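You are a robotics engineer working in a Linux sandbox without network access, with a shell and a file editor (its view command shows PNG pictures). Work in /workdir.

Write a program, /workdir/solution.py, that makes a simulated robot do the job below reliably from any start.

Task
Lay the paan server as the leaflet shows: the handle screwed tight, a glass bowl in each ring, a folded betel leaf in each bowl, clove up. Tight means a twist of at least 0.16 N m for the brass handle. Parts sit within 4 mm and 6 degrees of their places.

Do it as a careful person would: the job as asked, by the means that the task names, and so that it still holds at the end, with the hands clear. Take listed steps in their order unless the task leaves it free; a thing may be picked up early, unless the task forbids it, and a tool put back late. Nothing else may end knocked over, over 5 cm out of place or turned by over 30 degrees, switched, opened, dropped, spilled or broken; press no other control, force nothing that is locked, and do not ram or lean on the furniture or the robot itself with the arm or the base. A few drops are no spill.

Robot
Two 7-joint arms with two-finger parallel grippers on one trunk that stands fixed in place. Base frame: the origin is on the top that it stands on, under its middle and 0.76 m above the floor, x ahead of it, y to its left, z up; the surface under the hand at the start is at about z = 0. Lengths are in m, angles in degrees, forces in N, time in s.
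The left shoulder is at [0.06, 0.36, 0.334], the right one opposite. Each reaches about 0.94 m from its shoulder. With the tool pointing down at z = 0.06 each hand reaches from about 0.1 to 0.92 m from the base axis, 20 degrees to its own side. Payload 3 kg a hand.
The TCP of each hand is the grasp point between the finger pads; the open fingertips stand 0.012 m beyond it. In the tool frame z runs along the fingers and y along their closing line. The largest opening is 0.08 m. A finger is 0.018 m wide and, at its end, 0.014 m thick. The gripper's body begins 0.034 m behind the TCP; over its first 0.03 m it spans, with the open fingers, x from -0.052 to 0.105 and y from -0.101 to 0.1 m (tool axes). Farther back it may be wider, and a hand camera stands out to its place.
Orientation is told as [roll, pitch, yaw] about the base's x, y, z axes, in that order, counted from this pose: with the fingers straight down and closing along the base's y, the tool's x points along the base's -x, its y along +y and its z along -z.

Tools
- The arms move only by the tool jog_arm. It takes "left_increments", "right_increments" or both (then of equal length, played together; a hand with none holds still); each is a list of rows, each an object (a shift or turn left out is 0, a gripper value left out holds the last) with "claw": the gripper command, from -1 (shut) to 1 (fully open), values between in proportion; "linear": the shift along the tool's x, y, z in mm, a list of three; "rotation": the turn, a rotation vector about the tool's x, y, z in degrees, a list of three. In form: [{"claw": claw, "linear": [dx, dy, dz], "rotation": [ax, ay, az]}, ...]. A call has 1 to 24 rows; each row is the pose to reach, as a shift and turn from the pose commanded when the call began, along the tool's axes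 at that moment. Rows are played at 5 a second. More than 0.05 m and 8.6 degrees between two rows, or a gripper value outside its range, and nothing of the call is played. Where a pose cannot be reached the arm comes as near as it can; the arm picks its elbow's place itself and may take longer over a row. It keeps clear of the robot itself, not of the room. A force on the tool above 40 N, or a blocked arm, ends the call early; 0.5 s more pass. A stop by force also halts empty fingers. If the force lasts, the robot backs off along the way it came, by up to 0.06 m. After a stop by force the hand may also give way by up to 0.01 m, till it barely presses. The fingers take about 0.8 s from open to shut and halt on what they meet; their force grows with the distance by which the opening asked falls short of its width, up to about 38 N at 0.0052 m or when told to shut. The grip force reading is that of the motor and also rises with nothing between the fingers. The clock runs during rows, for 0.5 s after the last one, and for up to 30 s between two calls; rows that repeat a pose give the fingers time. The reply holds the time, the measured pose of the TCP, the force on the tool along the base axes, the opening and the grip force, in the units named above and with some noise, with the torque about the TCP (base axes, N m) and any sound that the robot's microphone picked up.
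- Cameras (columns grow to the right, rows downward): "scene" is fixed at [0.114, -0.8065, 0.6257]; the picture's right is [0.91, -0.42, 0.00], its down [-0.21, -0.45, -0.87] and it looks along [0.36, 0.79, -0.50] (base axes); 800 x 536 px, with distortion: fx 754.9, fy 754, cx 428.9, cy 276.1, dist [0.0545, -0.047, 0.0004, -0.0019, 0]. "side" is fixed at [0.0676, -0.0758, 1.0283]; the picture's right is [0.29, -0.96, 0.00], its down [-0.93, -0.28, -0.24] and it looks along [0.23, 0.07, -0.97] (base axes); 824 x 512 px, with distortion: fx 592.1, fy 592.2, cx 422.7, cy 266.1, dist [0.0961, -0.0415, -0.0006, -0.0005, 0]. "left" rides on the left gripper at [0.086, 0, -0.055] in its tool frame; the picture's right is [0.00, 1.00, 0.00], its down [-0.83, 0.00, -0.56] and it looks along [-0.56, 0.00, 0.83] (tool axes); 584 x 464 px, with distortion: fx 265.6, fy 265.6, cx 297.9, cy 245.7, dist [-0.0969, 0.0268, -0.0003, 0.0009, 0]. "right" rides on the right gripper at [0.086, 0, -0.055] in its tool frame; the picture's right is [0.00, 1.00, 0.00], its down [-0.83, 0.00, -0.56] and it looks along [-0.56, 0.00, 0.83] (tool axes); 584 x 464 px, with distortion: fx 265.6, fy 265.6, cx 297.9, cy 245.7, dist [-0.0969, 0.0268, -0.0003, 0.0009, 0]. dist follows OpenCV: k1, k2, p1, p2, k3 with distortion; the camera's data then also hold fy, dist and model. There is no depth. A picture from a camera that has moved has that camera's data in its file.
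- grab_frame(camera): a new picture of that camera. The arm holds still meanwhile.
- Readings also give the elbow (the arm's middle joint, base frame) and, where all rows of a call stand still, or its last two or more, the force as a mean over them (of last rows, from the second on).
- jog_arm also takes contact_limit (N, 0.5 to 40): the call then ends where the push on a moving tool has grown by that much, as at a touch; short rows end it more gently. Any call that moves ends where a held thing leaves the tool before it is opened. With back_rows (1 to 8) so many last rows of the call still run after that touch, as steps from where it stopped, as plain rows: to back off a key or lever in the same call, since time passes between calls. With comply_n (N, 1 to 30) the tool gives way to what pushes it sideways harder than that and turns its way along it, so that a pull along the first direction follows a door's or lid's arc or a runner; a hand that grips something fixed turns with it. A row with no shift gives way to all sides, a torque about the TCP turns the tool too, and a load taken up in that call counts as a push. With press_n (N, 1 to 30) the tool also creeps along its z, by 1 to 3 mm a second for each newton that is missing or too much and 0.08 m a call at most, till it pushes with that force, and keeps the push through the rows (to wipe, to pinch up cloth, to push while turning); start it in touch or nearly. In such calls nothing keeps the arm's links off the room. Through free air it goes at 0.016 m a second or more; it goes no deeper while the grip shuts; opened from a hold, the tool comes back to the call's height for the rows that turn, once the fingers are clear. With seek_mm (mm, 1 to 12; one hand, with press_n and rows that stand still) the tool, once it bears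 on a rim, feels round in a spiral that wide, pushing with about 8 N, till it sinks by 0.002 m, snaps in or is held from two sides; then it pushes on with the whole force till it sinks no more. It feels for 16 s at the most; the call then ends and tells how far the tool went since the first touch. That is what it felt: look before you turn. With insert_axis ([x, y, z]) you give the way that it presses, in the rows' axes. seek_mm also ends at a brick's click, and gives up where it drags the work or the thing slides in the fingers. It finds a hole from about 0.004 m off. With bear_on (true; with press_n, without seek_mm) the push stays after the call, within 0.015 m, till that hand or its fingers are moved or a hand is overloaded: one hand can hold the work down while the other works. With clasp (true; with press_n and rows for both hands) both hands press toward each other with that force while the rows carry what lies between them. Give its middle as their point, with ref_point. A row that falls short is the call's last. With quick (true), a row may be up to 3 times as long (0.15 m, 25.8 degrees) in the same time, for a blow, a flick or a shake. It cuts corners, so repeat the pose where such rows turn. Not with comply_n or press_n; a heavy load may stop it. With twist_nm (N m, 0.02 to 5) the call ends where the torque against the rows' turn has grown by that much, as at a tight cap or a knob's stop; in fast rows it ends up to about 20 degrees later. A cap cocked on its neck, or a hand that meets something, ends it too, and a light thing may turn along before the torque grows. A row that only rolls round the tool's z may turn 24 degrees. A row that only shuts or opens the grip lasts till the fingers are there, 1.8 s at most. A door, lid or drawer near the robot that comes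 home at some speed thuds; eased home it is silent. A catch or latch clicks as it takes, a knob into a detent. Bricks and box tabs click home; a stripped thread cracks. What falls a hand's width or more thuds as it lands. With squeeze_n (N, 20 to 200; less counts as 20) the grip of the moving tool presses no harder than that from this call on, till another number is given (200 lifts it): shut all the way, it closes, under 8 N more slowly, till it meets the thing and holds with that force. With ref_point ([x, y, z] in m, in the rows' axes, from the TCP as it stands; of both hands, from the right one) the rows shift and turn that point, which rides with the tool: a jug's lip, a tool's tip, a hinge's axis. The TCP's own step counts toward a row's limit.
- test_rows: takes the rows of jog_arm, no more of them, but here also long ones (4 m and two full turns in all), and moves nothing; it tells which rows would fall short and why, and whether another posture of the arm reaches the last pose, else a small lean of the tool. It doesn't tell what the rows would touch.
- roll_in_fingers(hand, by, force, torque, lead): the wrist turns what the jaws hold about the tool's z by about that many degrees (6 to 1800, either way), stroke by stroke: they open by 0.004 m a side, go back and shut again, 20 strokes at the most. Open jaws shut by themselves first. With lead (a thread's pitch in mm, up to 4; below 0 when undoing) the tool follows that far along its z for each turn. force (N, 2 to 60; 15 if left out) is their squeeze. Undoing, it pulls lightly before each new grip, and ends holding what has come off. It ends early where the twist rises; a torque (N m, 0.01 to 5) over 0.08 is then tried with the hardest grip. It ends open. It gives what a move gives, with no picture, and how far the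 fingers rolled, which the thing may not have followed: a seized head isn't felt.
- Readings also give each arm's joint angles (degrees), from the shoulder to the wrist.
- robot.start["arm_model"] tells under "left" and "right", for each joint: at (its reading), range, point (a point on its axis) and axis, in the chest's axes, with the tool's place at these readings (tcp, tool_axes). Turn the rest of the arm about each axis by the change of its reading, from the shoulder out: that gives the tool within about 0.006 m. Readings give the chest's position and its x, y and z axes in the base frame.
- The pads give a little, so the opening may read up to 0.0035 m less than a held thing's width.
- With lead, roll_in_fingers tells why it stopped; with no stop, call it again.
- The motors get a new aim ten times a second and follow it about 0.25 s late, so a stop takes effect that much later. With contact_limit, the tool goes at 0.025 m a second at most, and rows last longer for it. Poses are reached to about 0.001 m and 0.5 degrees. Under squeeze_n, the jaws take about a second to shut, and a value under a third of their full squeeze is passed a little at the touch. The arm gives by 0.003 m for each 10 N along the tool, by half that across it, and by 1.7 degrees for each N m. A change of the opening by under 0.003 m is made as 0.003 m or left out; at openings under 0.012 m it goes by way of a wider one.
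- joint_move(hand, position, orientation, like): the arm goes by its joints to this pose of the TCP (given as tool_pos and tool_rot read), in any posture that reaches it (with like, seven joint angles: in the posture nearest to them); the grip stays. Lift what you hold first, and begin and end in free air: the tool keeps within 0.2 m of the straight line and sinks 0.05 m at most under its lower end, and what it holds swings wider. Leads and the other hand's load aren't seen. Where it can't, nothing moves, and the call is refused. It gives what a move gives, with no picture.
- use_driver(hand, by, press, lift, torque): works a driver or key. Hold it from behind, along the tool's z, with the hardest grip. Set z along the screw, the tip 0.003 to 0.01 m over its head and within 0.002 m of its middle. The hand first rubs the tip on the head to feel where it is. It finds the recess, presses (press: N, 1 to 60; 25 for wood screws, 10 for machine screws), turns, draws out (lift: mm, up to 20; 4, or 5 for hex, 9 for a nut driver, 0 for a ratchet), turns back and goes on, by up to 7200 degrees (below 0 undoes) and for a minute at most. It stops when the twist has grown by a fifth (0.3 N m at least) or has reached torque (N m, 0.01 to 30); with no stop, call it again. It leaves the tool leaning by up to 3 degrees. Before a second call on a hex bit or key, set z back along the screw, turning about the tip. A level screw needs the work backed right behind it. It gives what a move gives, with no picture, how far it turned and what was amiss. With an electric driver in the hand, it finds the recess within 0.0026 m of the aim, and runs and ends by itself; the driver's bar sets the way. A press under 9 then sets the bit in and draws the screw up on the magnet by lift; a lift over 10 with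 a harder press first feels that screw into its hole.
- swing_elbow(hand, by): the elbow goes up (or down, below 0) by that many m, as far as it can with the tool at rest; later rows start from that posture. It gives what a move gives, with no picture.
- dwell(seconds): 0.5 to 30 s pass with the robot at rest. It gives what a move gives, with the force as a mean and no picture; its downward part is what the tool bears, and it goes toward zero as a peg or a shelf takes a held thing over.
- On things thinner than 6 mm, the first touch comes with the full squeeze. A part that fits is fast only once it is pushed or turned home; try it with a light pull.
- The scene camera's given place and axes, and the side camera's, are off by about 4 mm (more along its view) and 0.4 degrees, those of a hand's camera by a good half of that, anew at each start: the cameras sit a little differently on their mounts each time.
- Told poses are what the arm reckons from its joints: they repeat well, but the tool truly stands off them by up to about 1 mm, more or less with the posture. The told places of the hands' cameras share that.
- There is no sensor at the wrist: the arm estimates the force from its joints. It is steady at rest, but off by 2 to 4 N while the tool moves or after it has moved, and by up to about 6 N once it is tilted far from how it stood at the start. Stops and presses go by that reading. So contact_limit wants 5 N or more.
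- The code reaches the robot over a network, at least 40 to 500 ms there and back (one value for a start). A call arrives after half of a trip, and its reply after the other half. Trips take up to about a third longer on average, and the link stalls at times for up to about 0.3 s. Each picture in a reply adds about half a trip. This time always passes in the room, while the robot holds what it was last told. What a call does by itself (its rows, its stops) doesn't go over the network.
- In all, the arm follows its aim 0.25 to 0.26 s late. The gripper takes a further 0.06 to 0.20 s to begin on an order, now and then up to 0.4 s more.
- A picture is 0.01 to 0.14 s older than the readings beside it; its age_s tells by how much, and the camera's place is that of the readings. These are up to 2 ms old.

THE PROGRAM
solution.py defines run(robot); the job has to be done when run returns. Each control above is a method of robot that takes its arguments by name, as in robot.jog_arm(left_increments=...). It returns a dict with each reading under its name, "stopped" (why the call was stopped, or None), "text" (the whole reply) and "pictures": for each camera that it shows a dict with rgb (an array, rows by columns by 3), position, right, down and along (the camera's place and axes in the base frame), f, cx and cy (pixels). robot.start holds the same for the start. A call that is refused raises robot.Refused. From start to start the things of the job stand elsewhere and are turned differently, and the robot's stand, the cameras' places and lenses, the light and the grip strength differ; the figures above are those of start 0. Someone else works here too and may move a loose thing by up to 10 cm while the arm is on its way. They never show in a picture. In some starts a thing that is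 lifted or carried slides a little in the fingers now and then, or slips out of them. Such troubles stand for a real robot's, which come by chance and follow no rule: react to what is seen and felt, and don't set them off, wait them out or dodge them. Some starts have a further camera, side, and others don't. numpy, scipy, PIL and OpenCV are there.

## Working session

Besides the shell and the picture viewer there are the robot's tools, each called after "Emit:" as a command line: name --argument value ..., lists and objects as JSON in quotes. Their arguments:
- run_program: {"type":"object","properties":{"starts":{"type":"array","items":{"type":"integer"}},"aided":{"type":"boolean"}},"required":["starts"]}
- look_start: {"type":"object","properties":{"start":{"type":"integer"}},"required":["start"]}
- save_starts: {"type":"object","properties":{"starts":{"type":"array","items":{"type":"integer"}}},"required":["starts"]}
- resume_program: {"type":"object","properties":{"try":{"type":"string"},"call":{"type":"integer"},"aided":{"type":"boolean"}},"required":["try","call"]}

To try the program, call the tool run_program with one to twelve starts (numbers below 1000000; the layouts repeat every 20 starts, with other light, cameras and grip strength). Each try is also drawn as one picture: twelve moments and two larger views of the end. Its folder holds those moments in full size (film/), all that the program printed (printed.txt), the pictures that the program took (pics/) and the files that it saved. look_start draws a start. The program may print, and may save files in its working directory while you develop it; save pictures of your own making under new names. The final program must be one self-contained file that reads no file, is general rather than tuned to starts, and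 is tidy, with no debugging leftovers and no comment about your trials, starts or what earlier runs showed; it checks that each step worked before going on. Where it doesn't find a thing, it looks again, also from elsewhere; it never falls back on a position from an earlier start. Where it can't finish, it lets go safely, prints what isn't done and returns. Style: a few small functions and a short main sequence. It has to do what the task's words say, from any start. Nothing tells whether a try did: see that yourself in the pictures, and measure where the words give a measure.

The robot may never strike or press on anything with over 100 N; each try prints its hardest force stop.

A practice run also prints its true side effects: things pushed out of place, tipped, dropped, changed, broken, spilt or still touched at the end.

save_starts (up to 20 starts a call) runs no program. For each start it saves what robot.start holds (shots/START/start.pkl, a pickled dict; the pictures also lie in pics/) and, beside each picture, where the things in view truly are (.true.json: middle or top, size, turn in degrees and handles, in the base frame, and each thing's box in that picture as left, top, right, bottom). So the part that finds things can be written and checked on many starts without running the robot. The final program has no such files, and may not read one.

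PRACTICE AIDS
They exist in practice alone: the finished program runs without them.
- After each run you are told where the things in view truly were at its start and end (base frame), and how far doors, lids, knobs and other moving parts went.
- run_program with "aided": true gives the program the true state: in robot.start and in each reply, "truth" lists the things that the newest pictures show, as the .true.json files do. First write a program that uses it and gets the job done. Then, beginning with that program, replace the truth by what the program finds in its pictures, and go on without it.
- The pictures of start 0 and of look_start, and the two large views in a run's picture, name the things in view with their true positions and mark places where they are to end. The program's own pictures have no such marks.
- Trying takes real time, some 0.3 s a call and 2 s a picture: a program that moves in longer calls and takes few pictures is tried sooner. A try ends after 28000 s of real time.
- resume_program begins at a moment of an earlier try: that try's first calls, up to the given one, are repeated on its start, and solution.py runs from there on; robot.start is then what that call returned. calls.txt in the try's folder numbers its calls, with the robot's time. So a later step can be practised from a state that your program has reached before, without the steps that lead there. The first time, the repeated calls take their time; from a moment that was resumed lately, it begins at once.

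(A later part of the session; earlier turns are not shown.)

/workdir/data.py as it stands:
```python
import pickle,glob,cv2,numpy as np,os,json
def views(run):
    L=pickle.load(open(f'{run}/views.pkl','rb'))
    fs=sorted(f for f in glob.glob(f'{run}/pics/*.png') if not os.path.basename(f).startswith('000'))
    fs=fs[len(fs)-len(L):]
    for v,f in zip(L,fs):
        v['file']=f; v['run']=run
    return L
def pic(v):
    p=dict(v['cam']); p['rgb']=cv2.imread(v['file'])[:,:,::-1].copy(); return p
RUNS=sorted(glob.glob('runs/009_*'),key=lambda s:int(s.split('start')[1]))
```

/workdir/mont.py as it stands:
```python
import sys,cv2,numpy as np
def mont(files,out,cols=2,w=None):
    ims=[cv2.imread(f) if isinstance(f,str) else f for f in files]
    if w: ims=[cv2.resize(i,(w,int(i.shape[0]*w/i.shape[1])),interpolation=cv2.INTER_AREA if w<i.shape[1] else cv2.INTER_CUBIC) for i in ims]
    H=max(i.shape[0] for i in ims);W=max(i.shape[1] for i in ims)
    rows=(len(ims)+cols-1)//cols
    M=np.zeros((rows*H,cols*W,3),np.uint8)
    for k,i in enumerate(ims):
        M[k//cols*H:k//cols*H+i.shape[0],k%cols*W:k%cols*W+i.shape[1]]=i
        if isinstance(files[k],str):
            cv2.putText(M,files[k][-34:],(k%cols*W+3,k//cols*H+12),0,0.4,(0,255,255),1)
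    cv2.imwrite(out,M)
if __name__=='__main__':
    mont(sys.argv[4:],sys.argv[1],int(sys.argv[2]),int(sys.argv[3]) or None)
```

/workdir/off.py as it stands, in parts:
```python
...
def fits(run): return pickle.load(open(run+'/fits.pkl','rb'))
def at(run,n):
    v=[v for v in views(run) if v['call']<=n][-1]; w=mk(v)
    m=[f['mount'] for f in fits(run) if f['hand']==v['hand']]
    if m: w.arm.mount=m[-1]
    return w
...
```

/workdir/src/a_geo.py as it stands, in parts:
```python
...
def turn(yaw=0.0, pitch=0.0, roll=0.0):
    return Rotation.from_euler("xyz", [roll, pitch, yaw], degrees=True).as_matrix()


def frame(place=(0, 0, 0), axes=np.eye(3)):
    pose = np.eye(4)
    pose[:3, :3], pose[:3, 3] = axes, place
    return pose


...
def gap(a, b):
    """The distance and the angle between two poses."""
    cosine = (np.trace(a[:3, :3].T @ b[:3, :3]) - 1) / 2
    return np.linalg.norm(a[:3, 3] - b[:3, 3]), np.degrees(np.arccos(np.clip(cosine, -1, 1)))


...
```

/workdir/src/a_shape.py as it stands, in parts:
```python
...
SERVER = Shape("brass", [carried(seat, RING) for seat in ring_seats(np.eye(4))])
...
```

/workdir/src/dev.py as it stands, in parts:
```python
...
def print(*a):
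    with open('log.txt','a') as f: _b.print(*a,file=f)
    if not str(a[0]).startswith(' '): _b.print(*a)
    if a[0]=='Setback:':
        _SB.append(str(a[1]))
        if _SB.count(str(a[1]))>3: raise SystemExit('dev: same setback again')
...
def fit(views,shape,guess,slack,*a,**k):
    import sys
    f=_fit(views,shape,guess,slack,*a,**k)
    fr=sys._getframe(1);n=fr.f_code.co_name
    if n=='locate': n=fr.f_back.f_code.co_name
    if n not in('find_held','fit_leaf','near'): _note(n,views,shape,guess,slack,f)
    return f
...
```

Emit:
run_program --starts '[102,104,106,107,109,110]' --aided true

```text
start 102: the program ran to its end; ended at 636 s after 340 calls; force stops 1, the hardest at 40 N; side effects: none; picture: runs/032_start102/film.png
truly, at the start (base frame, m): paan server middle [0.255, 0.005, 0.016], turned -90.0 degrees; glass serving bowl middle [0.187, 0.2, 0.035], turned -90.0 degrees; folded betel leaf middle [0.179, -0.161, 0.02], turned 101.0 degrees; glass serving bowl middle [0.305, 0.2, 0.035], turned -50.0 degrees; folded betel leaf middle [0.335, -0.215, 0.02], turned 84.0 degrees; glass serving bowl middle [0.423, 0.2, 0.035], turned -10.0 degrees; folded betel leaf middle [0.359, -0.153, 0.02], turned -4.0 degrees; brass handle middle [0.42, -0.188, 0.071], turned -90.0 degrees; leaflet middle [0.595, -0.021, 0.133], turned -91.0 degrees; lid middle [0.55, -0.43, 0.093], turned -102.0 degrees; lid middle [0.51, -0.6, 0.059], turned -12.0 degrees; honey jar middle [0.55, -0.43, 0.048], turned -102.0 degrees; food box middle [0.51, -0.6, 0.03], turned -12.0 degrees; glass bowl middle [0.604, 0.259, 0.027], turned 0.0 degrees; folded betel leaf piece middle [0.599, 0.26, 0.011], its own corners [[0.592, 0.247, 0.011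], [0.592, 0.248, 0.014], [0.612, 0.272, 0.017], [0.615, 0.271, 0.016]], 51% lying open; dark betel leaf piece middle [0.606, 0.26, 0.006], its own corners [[0.598, 0.243, 0.006], [0.586, 0.254, 0.006], [0.611, 0.277, 0.006], [0.625, 0.257, 0.007]], 100% lying open
truly, at the end (base frame, m): paan server middle [0.255, 0.005, 0.016], turned -90.0 degrees; glass serving bowl middle [0.224, -0.049, 0.043], turned -165.0 degrees; folded betel leaf middle [0.221, 0.062, 0.033], turned 150.0 degrees; glass serving bowl middle [0.319, 0.006, 0.043], turned -65.0 degrees; folded betel leaf middle [0.316, 0.009, 0.033], turned 150.0 degrees; glass serving bowl middle [0.224, 0.062, 0.043], turned -70.0 degrees; folded betel leaf middle [0.228, -0.047, 0.033], turned 29.0 degrees; brass handle middle [0.255, 0.005, 0.082], turned -46.0 degrees; lid middle [0.51, -0.6, 0.059], turned -12.0 degrees; side plate middle [0.26, -0.585, 0.01], turned -90.0 degrees; napkin middle [0.26, 0.635, 0.002], its own corners [[0.183, 0.703, 0.001], [0.182, 0.697, 0.002], [0.187, 0.698, 0.003], [0.189, 0.7, 0.004]], 27% lying open; water jug middle [0.59, 0.61, 0.105], turned -125.0 degrees; food box middle [0.51, -0.6, 0.03], turned -12.0 degrees; lid middle [0.55, -0.43, 0.093], turned -102.0 degrees; fresh betel leaf middle [0.349, 0.444, 0.005], its own corners [[0.291, 0.461, 0.004], [0.306, 0.402, 0.006], [0.362, 0.412, 0.005], [0.345, 0.479, 0.004]], 100% lying open; steel thali middle [0.32, 0.41, 0.012], turned -90.0 degrees
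The server is laid.
END calls 340 pics 60 clock 636.4 real 730

start 104: the program ran to its end; ended at 955 s after 520 calls; force stops 0; side effects: none; picture: runs/032_start104/film.png
truly, at the start (base frame, m): paan server middle [0.255, 0.055, 0.016], turned -90.0 degrees; glass serving bowl middle [0.187, 0.25, 0.035], turned -90.0 degrees; folded betel leaf middle [0.161, -0.114, 0.02], turned 122.0 degrees; glass serving bowl middle [0.305, 0.25, 0.035], turned -50.0 degrees; folded betel leaf middle [0.254, -0.109, 0.02], turned -151.0 degrees; glass serving bowl middle [0.423, 0.25, 0.035], turned -10.0 degrees; folded betel leaf middle [0.357, -0.151, 0.02], turned -176.0 degrees; brass handle middle [0.417, -0.132, 0.071], turned -89.0 degrees; lid middle [0.55, -0.38, 0.093], turned -102.0 degrees; honey jar middle [0.55, -0.38, 0.048], turned -102.0 degrees; leaflet middle [0.6, 0.012, 0.133], turned -90.0 degrees; lid middle [0.51, -0.55, 0.059], turned -12.0 degrees; glass bowl middle [0.593, 0.29, 0.027], turned -4.0 degrees; food box middle [0.51, -0.55, 0.03], turned -12.0 degrees; pale betel leaf piece middle [0.598, 0.278, 0.005], its own corners [[0.593, 0.272, 0.005], [0.592, 0.275, 0.005], [0.602, 0.285, 0.005], [0.605, 0.284, 0.006]], 100% lying open; folded betel leaf piece middle [0.588, 0.291, 0.011], its own corners [[0.58, 0.279, 0.011], [0.58, 0.28, 0.014], [0.602, 0.302, 0.017], [0.605, 0.301, 0.016]], 51% lying open
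truly, at the end (base frame, m): paan server middle [0.255, 0.055, 0.016], turned -90.0 degrees; glass serving bowl middle [0.221, 0.109, 0.043], turned -85.0 degrees; folded betel leaf middle [0.218, 0.113, 0.033], turned 149.0 degrees; glass serving bowl middle [0.222, 0.001, 0.043], turned -65.0 degrees; folded betel leaf middle [0.317, 0.051, 0.033], turned -91.0 degrees; glass serving bowl middle [0.317, 0.056, 0.043], turned -26.0 degrees; folded betel leaf middle [0.217, 0.004, 0.033], turned 149.0 degrees; brass handle middle [0.255, 0.055, 0.082], turned -52.0 degrees; lid middle [0.51, -0.55, 0.059], turned -12.0 degrees; side plate middle [0.26, -0.535, 0.01], turned -90.0 degrees; napkin middle [0.26, 0.685, 0.002], its own corners [[0.183, 0.753, 0.001], [0.182, 0.747, 0.002], [0.187, 0.748, 0.003], [0.189, 0.75, 0.004]], 27% lying open; water jug middle [0.59, 0.66, 0.105], turned -125.0 degrees; fresh betel leaf middle [0.349, 0.494, 0.005], its own corners [[0.291, 0.511, 0.004], [0.306, 0.452, 0.006], [0.362, 0.462, 0.005], [0.345, 0.529, 0.004]], 100% lying open; food box middle [0.51, -0.55, 0.03], turned -12.0 degrees; steel thali middle [0.32, 0.46, 0.012], turned -90.0 degrees; fresh betel leaf middle [0.271, 0.455, 0.005], its own corners [[0.247, 0.398, 0.004], [0.305, 0.404, 0.005], [0.274, 0.52, 0.004], [0.271, 0.52, 0.004]], 100% lying open
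Setback: the server has moved
Setback: the server has moved
The server is laid.
END calls 520 pics 79 clock 954.5 real 1014

start 106: the program ran to its end; ended at 591 s after 295 calls; force stops 0; side effects: none; picture: runs/032_start106/film.png
truly, at the start (base frame, m): paan server middle [0.295, 0.004, 0.016], turned -89.0 degrees; glass serving bowl middle [0.187, 0.2, 0.035], turned -90.0 degrees; folded betel leaf middle [0.152, -0.255, 0.015], turned -40.0 degrees; glass serving bowl middle [0.305, 0.2, 0.035], turned -50.0 degrees; folded betel leaf middle [0.27, -0.198, 0.02], turned 86.0 degrees; glass serving bowl middle [0.423, 0.2, 0.035], turned -10.0 degrees; folded betel leaf middle [0.351, -0.215, 0.02], turned -28.0 degrees; brass handle middle [0.42, -0.188, 0.071], turned -90.0 degrees; leaflet middle [0.593, -0.03, 0.133], turned -90.0 degrees; steel cup of cardamom pods middle [0.365, -0.385, 0.02], turned -90.0 degrees; lid middle [0.55, -0.43, 0.093], turned -102.0 degrees; steel cup of fennel seeds middle [0.33, -0.3, 0.02], turned -90.0 degrees; steel cup of rock sugar middle [0.42, -0.305, 0.02], turned -90.0 degrees; honey jar middle [0.55, -0.43, 0.048], turned -102.0 degrees; lid middle [0.51, -0.6, 0.059], turned -12.0 degrees; leaf board middle [0.305, -0.188, 0.01], turned -90.0 degrees
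truly, at the end (base frame, m): paan server middle [0.295, 0.004, 0.016], turned -89.0 degrees; glass serving bowl middle [0.263, -0.051, 0.043], turned -149.0 degrees; folded betel leaf middle [0.357, 0.0, 0.033], turned -89.0 degrees; glass serving bowl middle [0.357, 0.003, 0.043], turned -66.0 degrees; folded betel leaf middle [0.258, 0.059, 0.033], turned 151.0 degrees; glass serving bowl middle [0.261, 0.057, 0.043], turned -9.0 degrees; folded betel leaf middle [0.263, -0.056, 0.033], turned -89.0 degrees; brass handle middle [0.295, 0.004, 0.082], turned -53.0 degrees; lid middle [0.51, -0.6, 0.059], turned -12.0 degrees; side plate middle [0.26, -0.585, 0.01], turned -90.0 degrees; napkin middle [0.26, 0.635, 0.002], its own corners [[0.183, 0.703, 0.001], [0.182, 0.697, 0.002], [0.187, 0.698, 0.003], [0.189, 0.7, 0.004]], 27% lying open; water jug middle [0.59, 0.61, 0.105], turned -125.0 degrees; food box middle [0.51, -0.6, 0.03], turned -12.0 degrees; lid middle [0.55, -0.43, 0.093], turned -102.0 degrees; fresh betel leaf middle [0.349, 0.444, 0.005], its own corners [[0.291, 0.461, 0.004], [0.306, 0.402, 0.006], [0.362, 0.412, 0.005], [0.345, 0.479, 0.004]], 100% lying open; steel thali middle [0.32, 0.41, 0.012], turned -90.0 degrees
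The server is laid.
END calls 295 pics 55 clock 590.4 real 630

start 107: the program crashed; ended at 1941 s after 1100 calls; force stops 1, the hardest at 40 N; side effects: server paan2 is still touched; picture: runs/032_start107/film.png
truly, at the start (base frame, m): paan server middle [0.305, 0.055, 0.016], turned -90.0 degrees; glass serving bowl middle [0.199, 0.244, 0.035], turned -87.0 degrees; folded betel leaf middle [0.242, -0.148, 0.02], turned -65.0 degrees; glass serving bowl middle [0.316, 0.25, 0.035], turned -47.0 degrees; folded betel leaf middle [0.319, -0.133, 0.02], turned -18.0 degrees; glass serving bowl middle [0.434, 0.256, 0.035], turned -7.0 degrees; folded betel leaf middle [0.459, -0.077, 0.018], turned -38.0 degrees; brass handle middle [0.47, -0.138, 0.071], turned -90.0 degrees; lid middle [0.6, -0.38, 0.093], turned -102.0 degrees; leaflet middle [0.638, -0.015, 0.133], turned -91.0 degrees; glass bowl middle [0.685, 0.293, 0.027], turned 17.0 degrees; folded betel leaf piece middle [0.681, 0.292, 0.011], its own corners [[0.678, 0.277, 0.011], [0.677, 0.278, 0.014], [0.689, 0.307, 0.017], [0.693, 0.307, 0.016]], 53% lying open; pale betel leaf piece middle [0.699, 0.284, 0.005], its own corners [[0.693, 0.279, 0.005], [0.692, 0.281, 0.005], [0.703, 0.291, 0.005], [0.706, 0.289, 0.006]], 100% lying open; dark betel leaf piece middle [0.688, 0.294, 0.006], its own corners [[0.684, 0.275, 0.006], [0.67, 0.283, 0.006], [0.687, 0.312, 0.006], [0.707, 0.296, 0.007]], 100% lying open; rolled betel leaf piece middle [0.674, 0.308, 0.011], its own corners [[0.665, 0.297, 0.007], [0.663, 0.298, 0.009], [0.68, 0.323, 0.017], [0.683, 0.321, 0.013]], 37% lying open; honey jar middle [0.6, -0.38, 0.048], turned -102.0 degrees
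truly, at the end (base frame, m): paan server middle [0.305, 0.055, 0.016], turned -90.0 degrees; glass serving bowl middle [0.273, -0.002, 0.043], turned -106.0 degrees; folded betel leaf middle [0.277, 0.11, 0.033], turned 28.0 degrees; glass serving bowl middle [0.369, 0.053, 0.043], turned -63.0 degrees; folded betel leaf middle [0.373, 0.054, 0.033], turned 30.0 degrees; glass serving bowl middle [0.274, 0.108, 0.043], turned 7.0 degrees; folded betel leaf middle [0.273, -0.007, 0.033], turned -94.0 degrees; brass handle middle [0.305, 0.055, 0.082], turned -60.0 degrees; leaf board middle [0.355, -0.139, 0.01], turned -90.0 degrees; bowl board middle [0.317, 0.25, 0.004], turned -87.0 degrees; steel cup of fennel seeds middle [0.38, -0.25, 0.02], turned -90.0 degrees; steel cup of rock sugar middle [0.47, -0.255, 0.02], turned -90.0 degrees; leaflet middle [0.638, -0.015, 0.133], turned -91.0 degrees; steel cup of cardamom pods middle [0.415, -0.335, 0.02], turned -90.0 degrees; napkin middle [0.31, 0.685, 0.002], its own corners [[0.233, 0.753, 0.001], [0.232, 0.747, 0.002], [0.237, 0.748, 0.003], [0.239, 0.75, 0.004]], 27% lying open; fresh betel leaf middle [0.399, 0.494, 0.005], its own corners [[0.341, 0.511, 0.004], [0.356, 0.452, 0.006], [0.412, 0.462, 0.005], [0.395, 0.529, 0.004]], 100% lying open
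Setback: the leaf is not where it was expected
Setback: the leaf is not where it was expected
Setback: the leaf is not where it was expected
Setback: a leaf does not stay in its place
Setback: a leaf does not stay in its place
Setback: the server has moved
Setback: a leaf does not stay in its place
dev call budget

start 109: the program ran to its end; ended at 518 s after 264 calls; force stops 0; side effects: none; picture: runs/032_start109/film.png
truly, at the start (base frame, m): paan server middle [0.305, 0.055, 0.016], turned -90.0 degrees; glass serving bowl middle [0.237, 0.25, 0.035], turned -90.0 degrees; folded betel leaf middle [0.242, -0.148, 0.02], turned -65.0 degrees; glass serving bowl middle [0.355, 0.25, 0.035], turned -50.0 degrees; folded betel leaf middle [0.319, -0.133, 0.02], turned -18.0 degrees; glass serving bowl middle [0.473, 0.25, 0.035], turned -10.0 degrees; folded betel leaf middle [0.411, -0.147, 0.02], turned 147.0 degrees; brass handle middle [0.47, -0.138, 0.071], turned -90.0 degrees; leaflet middle [0.643, 0.02, 0.133], turned -90.0 degrees; lid middle [0.6, -0.38, 0.093], turned -102.0 degrees; honey jar middle [0.6, -0.38, 0.048], turned -102.0 degrees; steel cup of rock sugar middle [0.47, -0.255, 0.02], turned -90.0 degrees; steel cup of cardamom pods middle [0.415, -0.335, 0.02], turned -90.0 degrees; lid middle [0.56, -0.55, 0.059], turned -12.0 degrees; glass bowl middle [0.693, 0.301, 0.027], turned -6.0 degrees; folded betel leaf piece middle [0.689, 0.301, 0.011], its own corners [[0.68, 0.289, 0.011], [0.679, 0.29, 0.014], [0.702, 0.312, 0.017], [0.705, 0.311, 0.016]], 52% lying open
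truly, at the end (base frame, m): paan server middle [0.305, 0.055, 0.016], turned -90.0 degrees; glass serving bowl middle [0.273, 0.0, 0.043], turned -133.0 degrees; folded betel leaf middle [0.278, 0.111, 0.034], turned 30.0 degrees; glass serving bowl middle [0.367, 0.055, 0.043], turned -63.0 degrees; folded betel leaf middle [0.371, 0.058, 0.033], turned 29.0 degrees; glass serving bowl middle [0.275, 0.107, 0.044], turned 3.0 degrees; folded betel leaf middle [0.271, 0.004, 0.033], turned 150.0 degrees; brass handle middle [0.305, 0.055, 0.082], turned -51.0 degrees; side plate middle [0.31, -0.535, 0.01], turned -90.0 degrees; napkin middle [0.31, 0.685, 0.002], its own corners [[0.233, 0.753, 0.001], [0.232, 0.747, 0.002], [0.237, 0.748, 0.003], [0.239, 0.75, 0.004]], 27% lying open; lid middle [0.56, -0.55, 0.059], turned -12.0 degrees; fresh betel leaf middle [0.399, 0.494, 0.005], its own corners [[0.341, 0.511, 0.004], [0.356, 0.452, 0.006], [0.412, 0.462, 0.005], [0.395, 0.529, 0.004]], 100% lying open; steel thali middle [0.37, 0.46, 0.012], turned -90.0 degrees; fresh betel leaf middle [0.321, 0.455, 0.005], its own corners [[0.297, 0.398, 0.004], [0.355, 0.404, 0.005], [0.324, 0.52, 0.004], [0.321, 0.52, 0.004]], 100% lying open; food box middle [0.56, -0.55, 0.03], turned -12.0 degrees; fresh betel leaf middle [0.397, 0.416, 0.005], its own corners [[0.359, 0.455, 0.005], [0.345, 0.406, 0.006], [0.402, 0.39, 0.005], [0.416, 0.437, 0.004]], 100% lying open
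The server is laid.
END calls 264 pics 50 clock 517.7 real 539

start 110: the program crashed; ended at 1303 s after 566 calls; force stops 0; side effects: none; picture: runs/032_start110/film.png
truly, at the start (base frame, m): paan server middle [0.305, 0.155, 0.016], turned -90.0 degrees; glass serving bowl middle [0.237, 0.35, 0.035], turned -90.0 degrees; folded betel leaf middle [0.199, -0.08, 0.02], turned -104.0 degrees; glass serving bowl middle [0.355, 0.35, 0.035], turned -50.0 degrees; folded betel leaf middle [0.309, -0.015, 0.02], turned 87.0 degrees; glass serving bowl middle [0.473, 0.35, 0.035], turned -10.0 degrees; folded betel leaf middle [0.182, -0.004, 0.015], turned -132.0 degrees; brass handle middle [0.472, -0.035, 0.071], turned -91.0 degrees; lid middle [0.6, -0.28, 0.093], turned -102.0 degrees; leaflet middle [0.65, 0.108, 0.133], turned -91.0 degrees; steel cup of rock sugar middle [0.47, -0.155, 0.02], turned -90.0 degrees; honey jar middle [0.6, -0.28, 0.048], turned -102.0 degrees; steel cup of fennel seeds middle [0.38, -0.15, 0.02], turned -90.0 degrees; steel cup of cardamom pods middle [0.415, -0.235, 0.02], turned -90.0 degrees; steel tumbler middle [0.615, 0.515, 0.049], turned -90.0 degrees; leaf board middle [0.357, -0.033, 0.01], turned -91.0 degrees
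truly, at the end (base frame, m): paan server middle [0.305, 0.155, 0.016], turned -90.0 degrees; glass serving bowl middle [0.272, 0.1, 0.043], turned 175.0 degrees; folded betel leaf middle [0.366, 0.149, 0.033], turned -89.0 degrees; glass serving bowl middle [0.368, 0.155, 0.043], turned -51.0 degrees; folded betel leaf middle [0.263, 0.043, 0.014], turned 90.0 degrees; glass serving bowl middle [0.274, 0.21, 0.043], turned 125.0 degrees; folded betel leaf middle [0.279, 0.211, 0.033], turned 32.0 degrees; brass handle middle [0.305, 0.155, 0.082], turned -61.0 degrees; leaf board middle [0.358, -0.033, 0.01], turned -91.0 degrees; steel cup of fennel seeds middle [0.38, -0.15, 0.02], turned -90.0 degrees; steel cup of rock sugar middle [0.47, -0.155, 0.02], turned -90.0 degrees; bowl board middle [0.355, 0.35, 0.004], turned -90.0 degrees; steel cup of cardamom pods middle [0.415, -0.235, 0.02], turned -90.0 degrees; fresh betel leaf middle [0.399, 0.594, 0.005], its own corners [[0.341, 0.611, 0.004], [0.356, 0.552, 0.006], [0.412, 0.562, 0.005], [0.395, 0.629, 0.004]], 100% lying open; steel thali middle [0.37, 0.56, 0.012], turned -90.0 degrees; fresh betel leaf middle [0.321, 0.555, 0.005], its own corners [[0.297, 0.498, 0.004], [0.355, 0.504, 0.005], [0.324, 0.62, 0.004], [0.321, 0.62, 0.004]], 100% lying open
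Setback: the leaf is not in the fingers
Setback: the leaf is not in the fingers
Setback: the leaf is not in the fingers
Setback: neither hand can get the leaf to its place
Setback: neither hand can get the leaf to its place
Setback: neither hand can get the leaf to its place
Setback: a leaf is not where it was expected
Setback: neither hand can get the leaf to its place
dev: same setback again
```

```bash
cd /workdir && cp sol_031.py solution.py; f(){ grep -v "test:\|seat_bowls\|stops so far\|dwelt\|0.00885\|fingers rolled\| grip .* 0.004[678]" runs/$1/log.txt | cut -c1-135; }; f 032_start107 | awk '/clove/{s=1} s' | head -75
```

```text
 clove 148 True yaw 55.3 leaf [ 241 -144    8] t0.0 err [0.4 0.8 0.5] T0 y0.3 f0.98
 fit 153 grasp l 1 m1.00 leaf [ 241 -143    8] t0.0 err [0.7 0.9 0.5] T0 y0.2
 fit 153 grasp l 3 m1.00 leaf [ 241 -144    8] t0.0 err [0.6 0.9 0.5] T0 y0.2
 fit 153 grasp l 1 m1.00 leaf [ 241 -143    8] t0.0 err [0.7 0.9 0.5] T0 y0.2
 green 162 1015.0 0.85 leaf [ 242 -144   38] t0.1 err [ 0.6  1.6 -0.1] T0 y0.2
 green 167 2587.0 0.76 leaf [274 107  80] t0.1 err [-1.1  0.   0.2] T0 y0.2
 fit 167 check_server l 1 m0.52 server [305  56   0] t0.0 err [0.4 0.5 0. ] T0
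 grip 171 l 0.013 -> 0.0128 0.0 [0.2741 0.1077 0.053 ] [0.0, 0.4, -19.9] [-2.4, -0.1, 1.1]
 clove 180 True yaw 102.1 leaf [ 315 -132    8] t0.0 err [0.3 0.  0.5] T0 y0.1 f0.97
 fit 185 grasp l 1 m0.00 leaf [ 315 -132    8] t0.0 err [63.3  4.   0.5] T0 y12.1
 fit 185 grasp l 3 m0.67 leaf [ 315 -132    8] t0.0 err [63.3  4.   0.5] T0 y12.1
 fit 185 grasp l 1 m0.00 leaf [ 315 -132    8] t0.0 err [63.3  4.   0.5] T0 y12.1
Setback: the leaf is not where it was expected
 survey 207 9.8s stand 0.543 cups 4 [('h', 306, 53, 18, 1), ('l', 459, -81, 2, 22), ('l', 254, -136, 8, 0), ('l', 276, 107, 22, 0), ('b
 fit 214 check_server r 2 m0.65 server [306  53   0] t0.0 err [ 0.9 -1.7  0. ] T0
 clove 226 True yaw 90.4 leaf [ 253 -135    8] t0.0 err [0.8 0.5 0.5] T0 y0.4 f0.98
 fit 231 grasp l 1 m1.00 leaf [ 253 -135    8] t0.0 err [0.6 0.4 0.5] T0 y0.7
 fit 231 grasp l 3 m1.00 leaf [ 253 -135    8] t0.0 err [0.7 0.4 0.5] T0 y0.5
 fit 231 grasp l 1 m1.00 leaf [ 253 -135    8] t0.0 err [0.6 0.4 0.5] T0 y0.6
 green 246 1093.0 0.93 leaf [ 253 -134   39] t0.2 err [0.3 0.8 0.2] T0 y0.6
 green 250 2653.0 0.86 leaf [369  53  80] t0.2 err [-0.5 -0.3  0.4] T0 y-0.0
 fit 250 check_server l 1 m0.46 server [305  55   0] t0.0 err [ 0.  -0.3  0. ] T0
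 grip 254 l 0.013 -> 0.0126 0.1 [0.3697 0.0521 0.0524] [0.0, 0.3, -49.9] [-1.4, 1.3, 1.7]
 clove 263 True yaw 82.0 leaf [458 -79   5] t19.9 err [ 1.1  0.  -0.4] T22 y0.0 f0.99
 fit 274 grasp r 1 m0.95 leaf [460 -81   7] t22.1 err [ 3.1 -2.   2. ] T22 y0.4
 fit 274 grasp r 3 m0.84 leaf [458 -80   3] t21.9 err [ 1.3 -0.4 -2.3] T22 y-0.0
 fit 274 grasp r 1 m0.67 leaf [458 -80   3] t21.9 err [ 1.4 -0.7 -2.3] T22 y-0.0
   stop 285 stopped in row 1 (right hand): the held thing left rows 5 from [0.4567, -0.0683, 0.0334] [-3.5, 1.5, 4.0] to [0.4566, -0.06
 green 287 983.0 0.96 leaf [457 -80  35] t22.0 err [-2.1 -0.2 -0.5] T22 y-4.3
 green 291 2602.0 0.93 leaf [275  -3  80] t0.0 err [-1.4  2.3 -0.7] T0 y-4.1
 fit 291 check_server r 1 m0.49 server [306  53   0] t0.0 err [ 0.5 -2.3  0. ] T0
 grip 294 r 0.013 -> 0.0128 0.1 [ 0.2741 -0.0025  0.0524] [0.0, 0.0, 100.4] [-1.9, -1.6, 0.7]
 clove 303 True yaw 30.0 leaf [372  51  16] t0.0 err [ 2.4 -1.2 -4.5] T0 y0.0 f0.98
 fit 303 check_server r 2 m0.60 server [307  53   0] t0.0 err [ 1.6 -1.9  0. ] T0
 fit 308 grasp r 1 m0.93 leaf [370  52  16] t0.0 err [ 0.3  0.4 -4.5] T0 y-0.2
 fit 308 grasp r 3 m0.72 leaf [372  51  16] t0.0 err [ 2.2 -0.8 -4.5] T0 y0.2
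 fit 308 grasp r 1 m0.25 leaf [371  52  16] t0.0 err [ 1.8 -0.4 -4.5] T0 y0.2
Setback: the leaf is not where it was expected
 survey 325 14.5s stand 0.543 cups 4 [('h', 306, 53, 17, 0), ('l', 371, 51, 16, 0), ('l', 274, -4, 16, 0), ('l', 274, 104, 21, 18), ('b
 fit 331 check_server l 2 m0.66 server [305  56   0] t0.0 err [0.5 0.6 0. ] T0
 clove 339 True yaw 29.8 leaf [370  53  22] t0.0 err [0.8 0.7 1.5] T0 y-0.2 f0.97
 fit 339 check_server l 2 m0.55 server [306  55   0] t0.0 err [1.2 0.3 0. ] T0
 clove 351 True yaw 29.9 leaf [277 106  22] t0.0 err [ 2.4 -2.   1.5] T0 y-0.1 f0.97
 fit 351 check_server r 2 m0.52 server [306  53   0] t0.0 err [ 0.8 -1.6  0. ] T0
 fit 356 grasp r 1 m1.00 leaf [276 105  22] t0.0 err [ 1.9 -3.   1.5] T0 y-0.7
 fit 356 grasp r 3 m0.93 leaf [277 106  22] t0.0 err [ 2.2 -2.3  1.5] T0 y-0.5
 fit 356 grasp r 1 m1.00 leaf [277 105  22] t0.0 err [ 2.  -2.6  1.5] T0 y-0.5
 fit 374 check_server r 1 m0.43 server [308  54   0] t0.0 err [ 3.1 -1.4  0. ] T0
 grip 378 r 0.013 -> 0.0128 0.1 [0.2745 0.1081 0.0538] [0.0, -0.1, 80.4] [-1.9, 1.1, 1.1]
 clove 387 True yaw 30.6 leaf [276 108  22] t0.0 err [ 1.7 -1.8  1.5] T0 y0.6 f0.97
 fit 387 check_server r 2 m0.57 server [307  53   0] t0.0 err [ 1.6 -1.8  0. ] T0
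 clove 395 True yaw 34.8 leaf [277  -4  16] t0.0 err [ 1.9 -0.7 -4.5] T0 y0.8 f0.97
 fit 395 check_server r 2 m0.55 server [306  53   0] t0.0 err [ 1.2 -2.2  0. ] T0
 fit 400 grasp r 1 m0.88 leaf [275  -1  16] t0.0 err [ 0.4  1.8 -4.5] T0 y0.6
 fit 400 grasp r 3 m0.77 leaf [276  -3  16] t0.0 err [ 1.8 -0.5 -4.5] T0 y1.0
 fit 400 grasp r 1 m0.37 leaf [276  -3  16] t0.0 err [ 1.4 -0.1 -4.5] T0 y1.0
Setback: the leaf is not where it was expected
 survey 418 13.0s stand 0.543 cups 3 [('h', 306, 53, 17, 1), ('l', 371, 51, 16, 0), ('l', 275, -4, 16, 0), ('l', 274, 109, 16, 0), ('b'
 fit 424 check_server l 2 m0.64 server [306  56   0] t0.0 err [0.6 0.6 0. ] T0
 clove 432 True yaw 29.7 leaf [370  52  22] t0.0 err [0.9 0.4 1.5] T0 y-0.3 f1.00
 fit 432 check_server l 2 m0.59 server [306  55   0] t0.0 err [ 1.4 -0.1  0. ] T0
 clove 443 True yaw 31.0 leaf [276 108  22] t0.0 err [ 1.6 -1.6  1.5] T0 y1.0 f0.97
 fit 443 check_server r 2 m0.54 server [306  54   0] t0.0 err [ 0.6 -1.3  0. ] T0
 clove 451 True yaw 34.7 leaf [276  -4  16] t0.0 err [ 1.8 -0.7 -4.5] T0 y0.7 f0.97
 fit 451 check_server r 2 m0.55 server [306  53   0] t0.0 err [ 1.1 -2.4  0. ] T0
 fit 456 grasp r 1 m0.87 leaf [277  -3  16] t0.0 err [ 2.3  0.3 -4.5] T0 y0.4
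 fit 456 grasp r 3 m0.97 leaf [277  -3  16] t0.0 err [ 1.9 -0.4 -4.5] T0 y0.5
 fit 456 grasp r 1 m0.87 leaf [277  -3  16] t0.0 err [ 2.1 -0.1 -4.5] T0 y0.5
 fit 468 check_server r 1 m0.38 server [304  53   0] t0.0 err [-1.4 -2.1  0. ] T0
 grip 472 r 0.013 -> 0.0126 0.0 [ 0.2736 -0.0014  0.0527] [0.1, -0.1, 20.3] [-1.9, 0.2, 1.2]
 clove 481 True yaw 28.5 leaf [275  -3  16] t0.0 err [ 2.  -0.5 -4.5] T0 y0.5 f0.98
 fit 481 check_server r 2 m0.56 server [306  53   0] t0.0 err [ 1.2 -2.1  0. ] T0
 fit 486 grasp r 1 m0.88 leaf [276  -2  16] t0.0 err [ 2.6 -0.2 -4.5] T0 y-0.5
 fit 486 grasp r 3 m0.96 leaf [275  -2  16] t0.0 err [ 2.3 -0.3 -4.5] T0 y-0.1
 fit 486 grasp r 1 m0.93 leaf [276  -2  16] t0.0 err [ 2.5 -0.2 -4.5] T0 y-0.1
```

```bash
cd /workdir && f(){ grep -v "test:\|seat_bowls\|stops so far\|dwelt\|0.00885\|fingers rolled\| grip .* 0.004[678]" runs/$1/log.txt | cut -c1-150; }; f 032_start104 | grep -B3 "Setback\|calibrate"; echo; f 032_start110 | awk '/clove/{s=1} s' | grep -v "grasp . 1" | head -42
```

```text
 fit 22 calibrate l 5 m0.94 server [254  54   0] t0.1 err [-1.3 -1.1 -0.4] T0
 fit 41 calibrate r 5 m0.94 server [253  55   0] t0.1 err [-1.5 -0.1 -0.3] T0
--
 fit 88 held r 1 m0.69 bowl [185 249  37] t0.5 err [-1.   0.4  1.5] T2
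 fit 93 held r 1 m0.64 bowl [218  -2  49] t4.5 err [-2.8 -1.  -1.3] T2
 fit 93 check_server r 1 m0.40 server [258  52   0] t0.0 err [ 3.  -2.9  0. ] T0
Setback: the server has moved
--
 fit 147 held r 1 m0.68 bowl [183 248  38] t0.2 err [-0.8  0.7  1.4] T2
 fit 152 held r 1 m0.65 bowl [224   1  52] t1.7 err [0.2 0.6 2.9] T2
 fit 152 check_server r 1 m0.38 server [258  53   0] t0.0 err [ 3.2 -2.4  0. ] T0
Setback: the server has moved

 clove 143 True yaw 105.2 leaf [192  -4   7] t36.5 err [ 0.8 -0.1  1.2] T34 y-0.7 f0.87
 fit 148 grasp r 3 m0.86 leaf [192  -4   6] t34.1 err [ 0.9 -0.1  0.7] T34 y0.0
 green 166 3780.0 0.86 leaf [193  -4  36] t34.1 err [0.5 0.5 0.8] T27 y-5.8
 green 170 4151.0 0.80 leaf [273 210  84] t15.3 err [-0.5  0.   0.6] T9 y-8.0
 fit 170 check_server r 1 m0.46 server [305 155   0] t0.0 err [-0.3  0.2  0. ] T0
 grip 173 r 0.013 -> 0.0129 0.1 [0.2821 0.2083 0.0585] [0.0, -17.7, -10.0] [0.8, -0.1, -0.1]
 clove 186 True yaw 15.5 leaf [201 -76   8] t0.0 err [-0.3  0.7  0.5] T0 y-0.5 f0.97
 fit 191 grasp l 3 m0.97 leaf [201 -76   8] t0.0 err [0.1 0.7 0.5] T0 y-0.4
 green 197 1083.0 0.89 leaf [202 -76  38] t0.1 err [1.5 1.1 0.3] T1 y-0.1
 green 201 2766.0 0.87 leaf [368 156  80] t0.2 err [ 0.9  1.5 -0.6] T1 y-0.2
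 fit 201 check_server l 1 m0.51 server [306 155   0] t0.0 err [0.7 0.4 0. ] T0
 grip 205 l 0.013 -> 0.0129 0.0 [0.3679 0.154  0.0535] [0.3, 0.0, -139.8] [-0.7, 0.5, 1.1]
 clove 214 True yaw 86.9 leaf [310 -19   8] t0.0 err [0.6 0.6 0.5] T0 y-0.1 f0.97
 fit 224 grasp r 3 m0.98 leaf [310 -20   8] t0.0 err [0.5 0.3 0.5] T0 y-0.5
 green 245 1037.0 0.91 leaf [310 -20  37] t0.4 err [ 0.4 -0.5 -0.4] T0 y-0.5
 green 249 2669.0 0.00 leaf [272  99  80] t0.4 err [-94.  -53.9  59.7] T0 y-1.2
Setback: the leaf is not in the fingers
 survey 267 13.3s stand 0.554 cups 3 [('h', 306, 154, 20, 0), ('l', 338, -31, 13, 39), ('l', 366, 153, 22, 0), ('l', 276, 209, 22, 0), ('b', 369, 155,
 fit 273 check_server l 2 m0.60 server [305 155   0] t0.0 err [0.  0.3 0. ] T0
 clove 281 False yaw 59.7 leaf [330 -19  29] t139.5 err [0.6 1.3 1.2] T140 y4.2 f0.85
 fit 286 grasp l 3 m0.88 leaf [330 -19  29] t136.3 err [0.3 1.6 2. ] T140 y-0.9
   stop 289 stopped in row 1 (left hand): the held thing left  rows 1 from [0.3383, -0.0241, 0.0268] [-0.1, 0.0, 0.6] to [0.3389, -0.024, 0.0288] [-1.
 grip 289 l 0.0375 -> 0.0377 0.3 [ 0.3389 -0.024   0.0288] [1.4, -18.4, 140.6] [-1.5, -0.2, 0.8]
 grip 291 l 0.041499999999999995 -> 0.0412 0.5 [ 0.339  -0.0242  0.0289] [1.4, -18.4, 140.6] [-1.0, -0.2, 0.4]
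 grip 292 l 0.03735 -> 0.038 1.8 [ 0.339  -0.0245  0.0296] [1.4, -18.4, 140.6] [-1.2, -1.2, 2.2]
   stop 294 stopped in row 3 (left hand): the held thing left  rows 5 from [0.3389, -0.0243, 0.0294] [-1.8, -0.4, 1.7] to [0.339, -0.024, 0.0439] [-0.
 green 296 5761.0 0.00 leaf [329 -19  61] t136.1 err [ 0.1 -0.8 33.6] T140 y1.6
Setback: the leaf is not in the fingers
 survey 315 13.3s stand 0.554 cups 3 [('h', 305, 155, 18, 0), ('l', 338, -29, 13, 39), ('l', 366, 153, 22, 0), ('l', 276, 206, 25, 17), ('b', 369, 156
 fit 322 check_server r 2 m0.53 server [304 155   0] t0.0 err [-0.7 -0.4  0. ] T0
 clove 330 False yaw 66.6 leaf [330 -17  31] t139.5 err [-0.1  1.5  3.4] T140 y5.6 f0.79
 fit 335 grasp r 3 m0.87 leaf [330 -17  31] t138.0 err [-0.3  1.3  3.4] T140 y1.5
 grip 338 r 0.0375 -> 0.0386 3.0 [ 0.3295 -0.0259  0.0293] [-6.4, -10.8, 101.8] [0.9, -0.9, 1.4]
 green 341 4743.0 0.78 leaf [330 -17  61] t137.9 err [-0.5  1.3  3.3] T140 y1.6
 green 345 4749.0 0.73 leaf [209 -71  68] t72.1 err [ 2.9  1.3 -0. ] T75 y2.3
 grip 348 r 0.049 -> 0.0492 0.1 [ 0.2041 -0.0709  0.0446] [12.4, 58.2, 30.0] [-0.9, -1.1, 3.0]
 clove 360 True yaw 85.2 leaf [176 -63   0] t0.0 err [ 0.3 -0.3  0.5] T0 y0.2 f0.99
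 fit 365 grasp l 3 m0.98 leaf [176 -63   0] t0.0 err [ 0.5 -0.4  0.5] T0 y0.1
 green 374 1190.0 0.94 leaf [176 -63  30] t0.3 err [ 0.  -0.3  0.8] T0 y-0.0
 green 378 2746.0 0.00 leaf [273 100  80] t0.2 err [ 6.3 59.2 78.7] T140 y59.9
Setback: the leaf is not in the fingers
 survey 396 18.5s stand 0.554 cups 3 [('h', 305, 155, 18, 0), ('l', 366, 153, 22, 0), ('l', 265, 47, 11, 52), ('l', 277, 204, 28, 33), ('b', 369, 155,
```

```bash
cd /workdir && cat > t25.py <<'E'
from off import *
import multiprocessing
def one(run):
    o=[];F=fits(run);srv=None;rng=np.random.default_rng(0)
    for f in F:
        if f['shape']==0 and f['nv']>1 and f['match']>0.45: srv=f['pose']
        if f['who']=='check_server' and f['nv']==1:
            w=at(run,f['n']);r=[]
            for d in (0,0.006,0.012,0.04):
                g=frame(turn(rng.uniform(0,360))@[d,0,0])@f['guess']
                a=fit([w],SERVER,g,(0.5,0.5,0,0,0,0.3),0.002);b=fit([w],SERVER,g,(30,30,0,0,0,0.3))
                r+=[a.match,b.match,gap(b.pose,g)[0]*1000]
            o.append(r+[gap(f['pose'],f['guess'])[0]*1000,gap(f['pose'],f['guess'])[1]])
    return o
with multiprocessing.Pool(8) as P:
    R=np.array(sum(P.map(one,sorted(sum([glob.glob('runs/'+a+'*') for a in sys.argv[1:]],[]))),[]))
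print(len(R))
for q in (0,1,5,50,95,99,100): print(q,np.percentile(R,q,axis=0))
for k in range(4):
    a,b,d=R[:,3*k:3*k+3].T; print(k,((b<0.15)|(d>7)).mean(),((b<0.18)|(b>a+0.15)).mean())
E
timeout 550 python3 t25.py 025 030 032
```

```text
226
0 [0.   0.   0.   0.   0.   0.   0.   0.   0.   0.   0.   0.   0.02 0.  ]
1 [0.   0.01 0.06 0.   0.02 4.27 0.   0.   0.   0.   0.01 0.16 0.09 0.01]
5 [0.01 0.05 0.16 0.01 0.05 4.8  0.01 0.04 6.97 0.01 0.03 1.76 0.21 0.02]
50 [ 0.47  0.47  0.76  0.12  0.48  6.07  0.06  0.47 12.04  0.03  0.06  8.14  0.84  0.19]
95 [ 0.87  0.87  4.86  0.21  0.87  7.8   0.1   0.87 13.33  0.07  0.11 13.38  2.35  1.21]
99 [ 0.92  0.91 19.82  0.24  0.91 17.89  0.12  0.91 14.14  0.09  0.23 33.5   4.66  4.53]
100 [ 0.93  0.93 31.62  0.26  0.93 26.1   0.16  0.93 23.98  0.1   0.34 34.73  5.06  4.91]
0 0.09734513274336283 0.10176991150442478
1 0.1592920353982301 1.0
2 1.0 1.0
3 1.0 0.995575221238938
```

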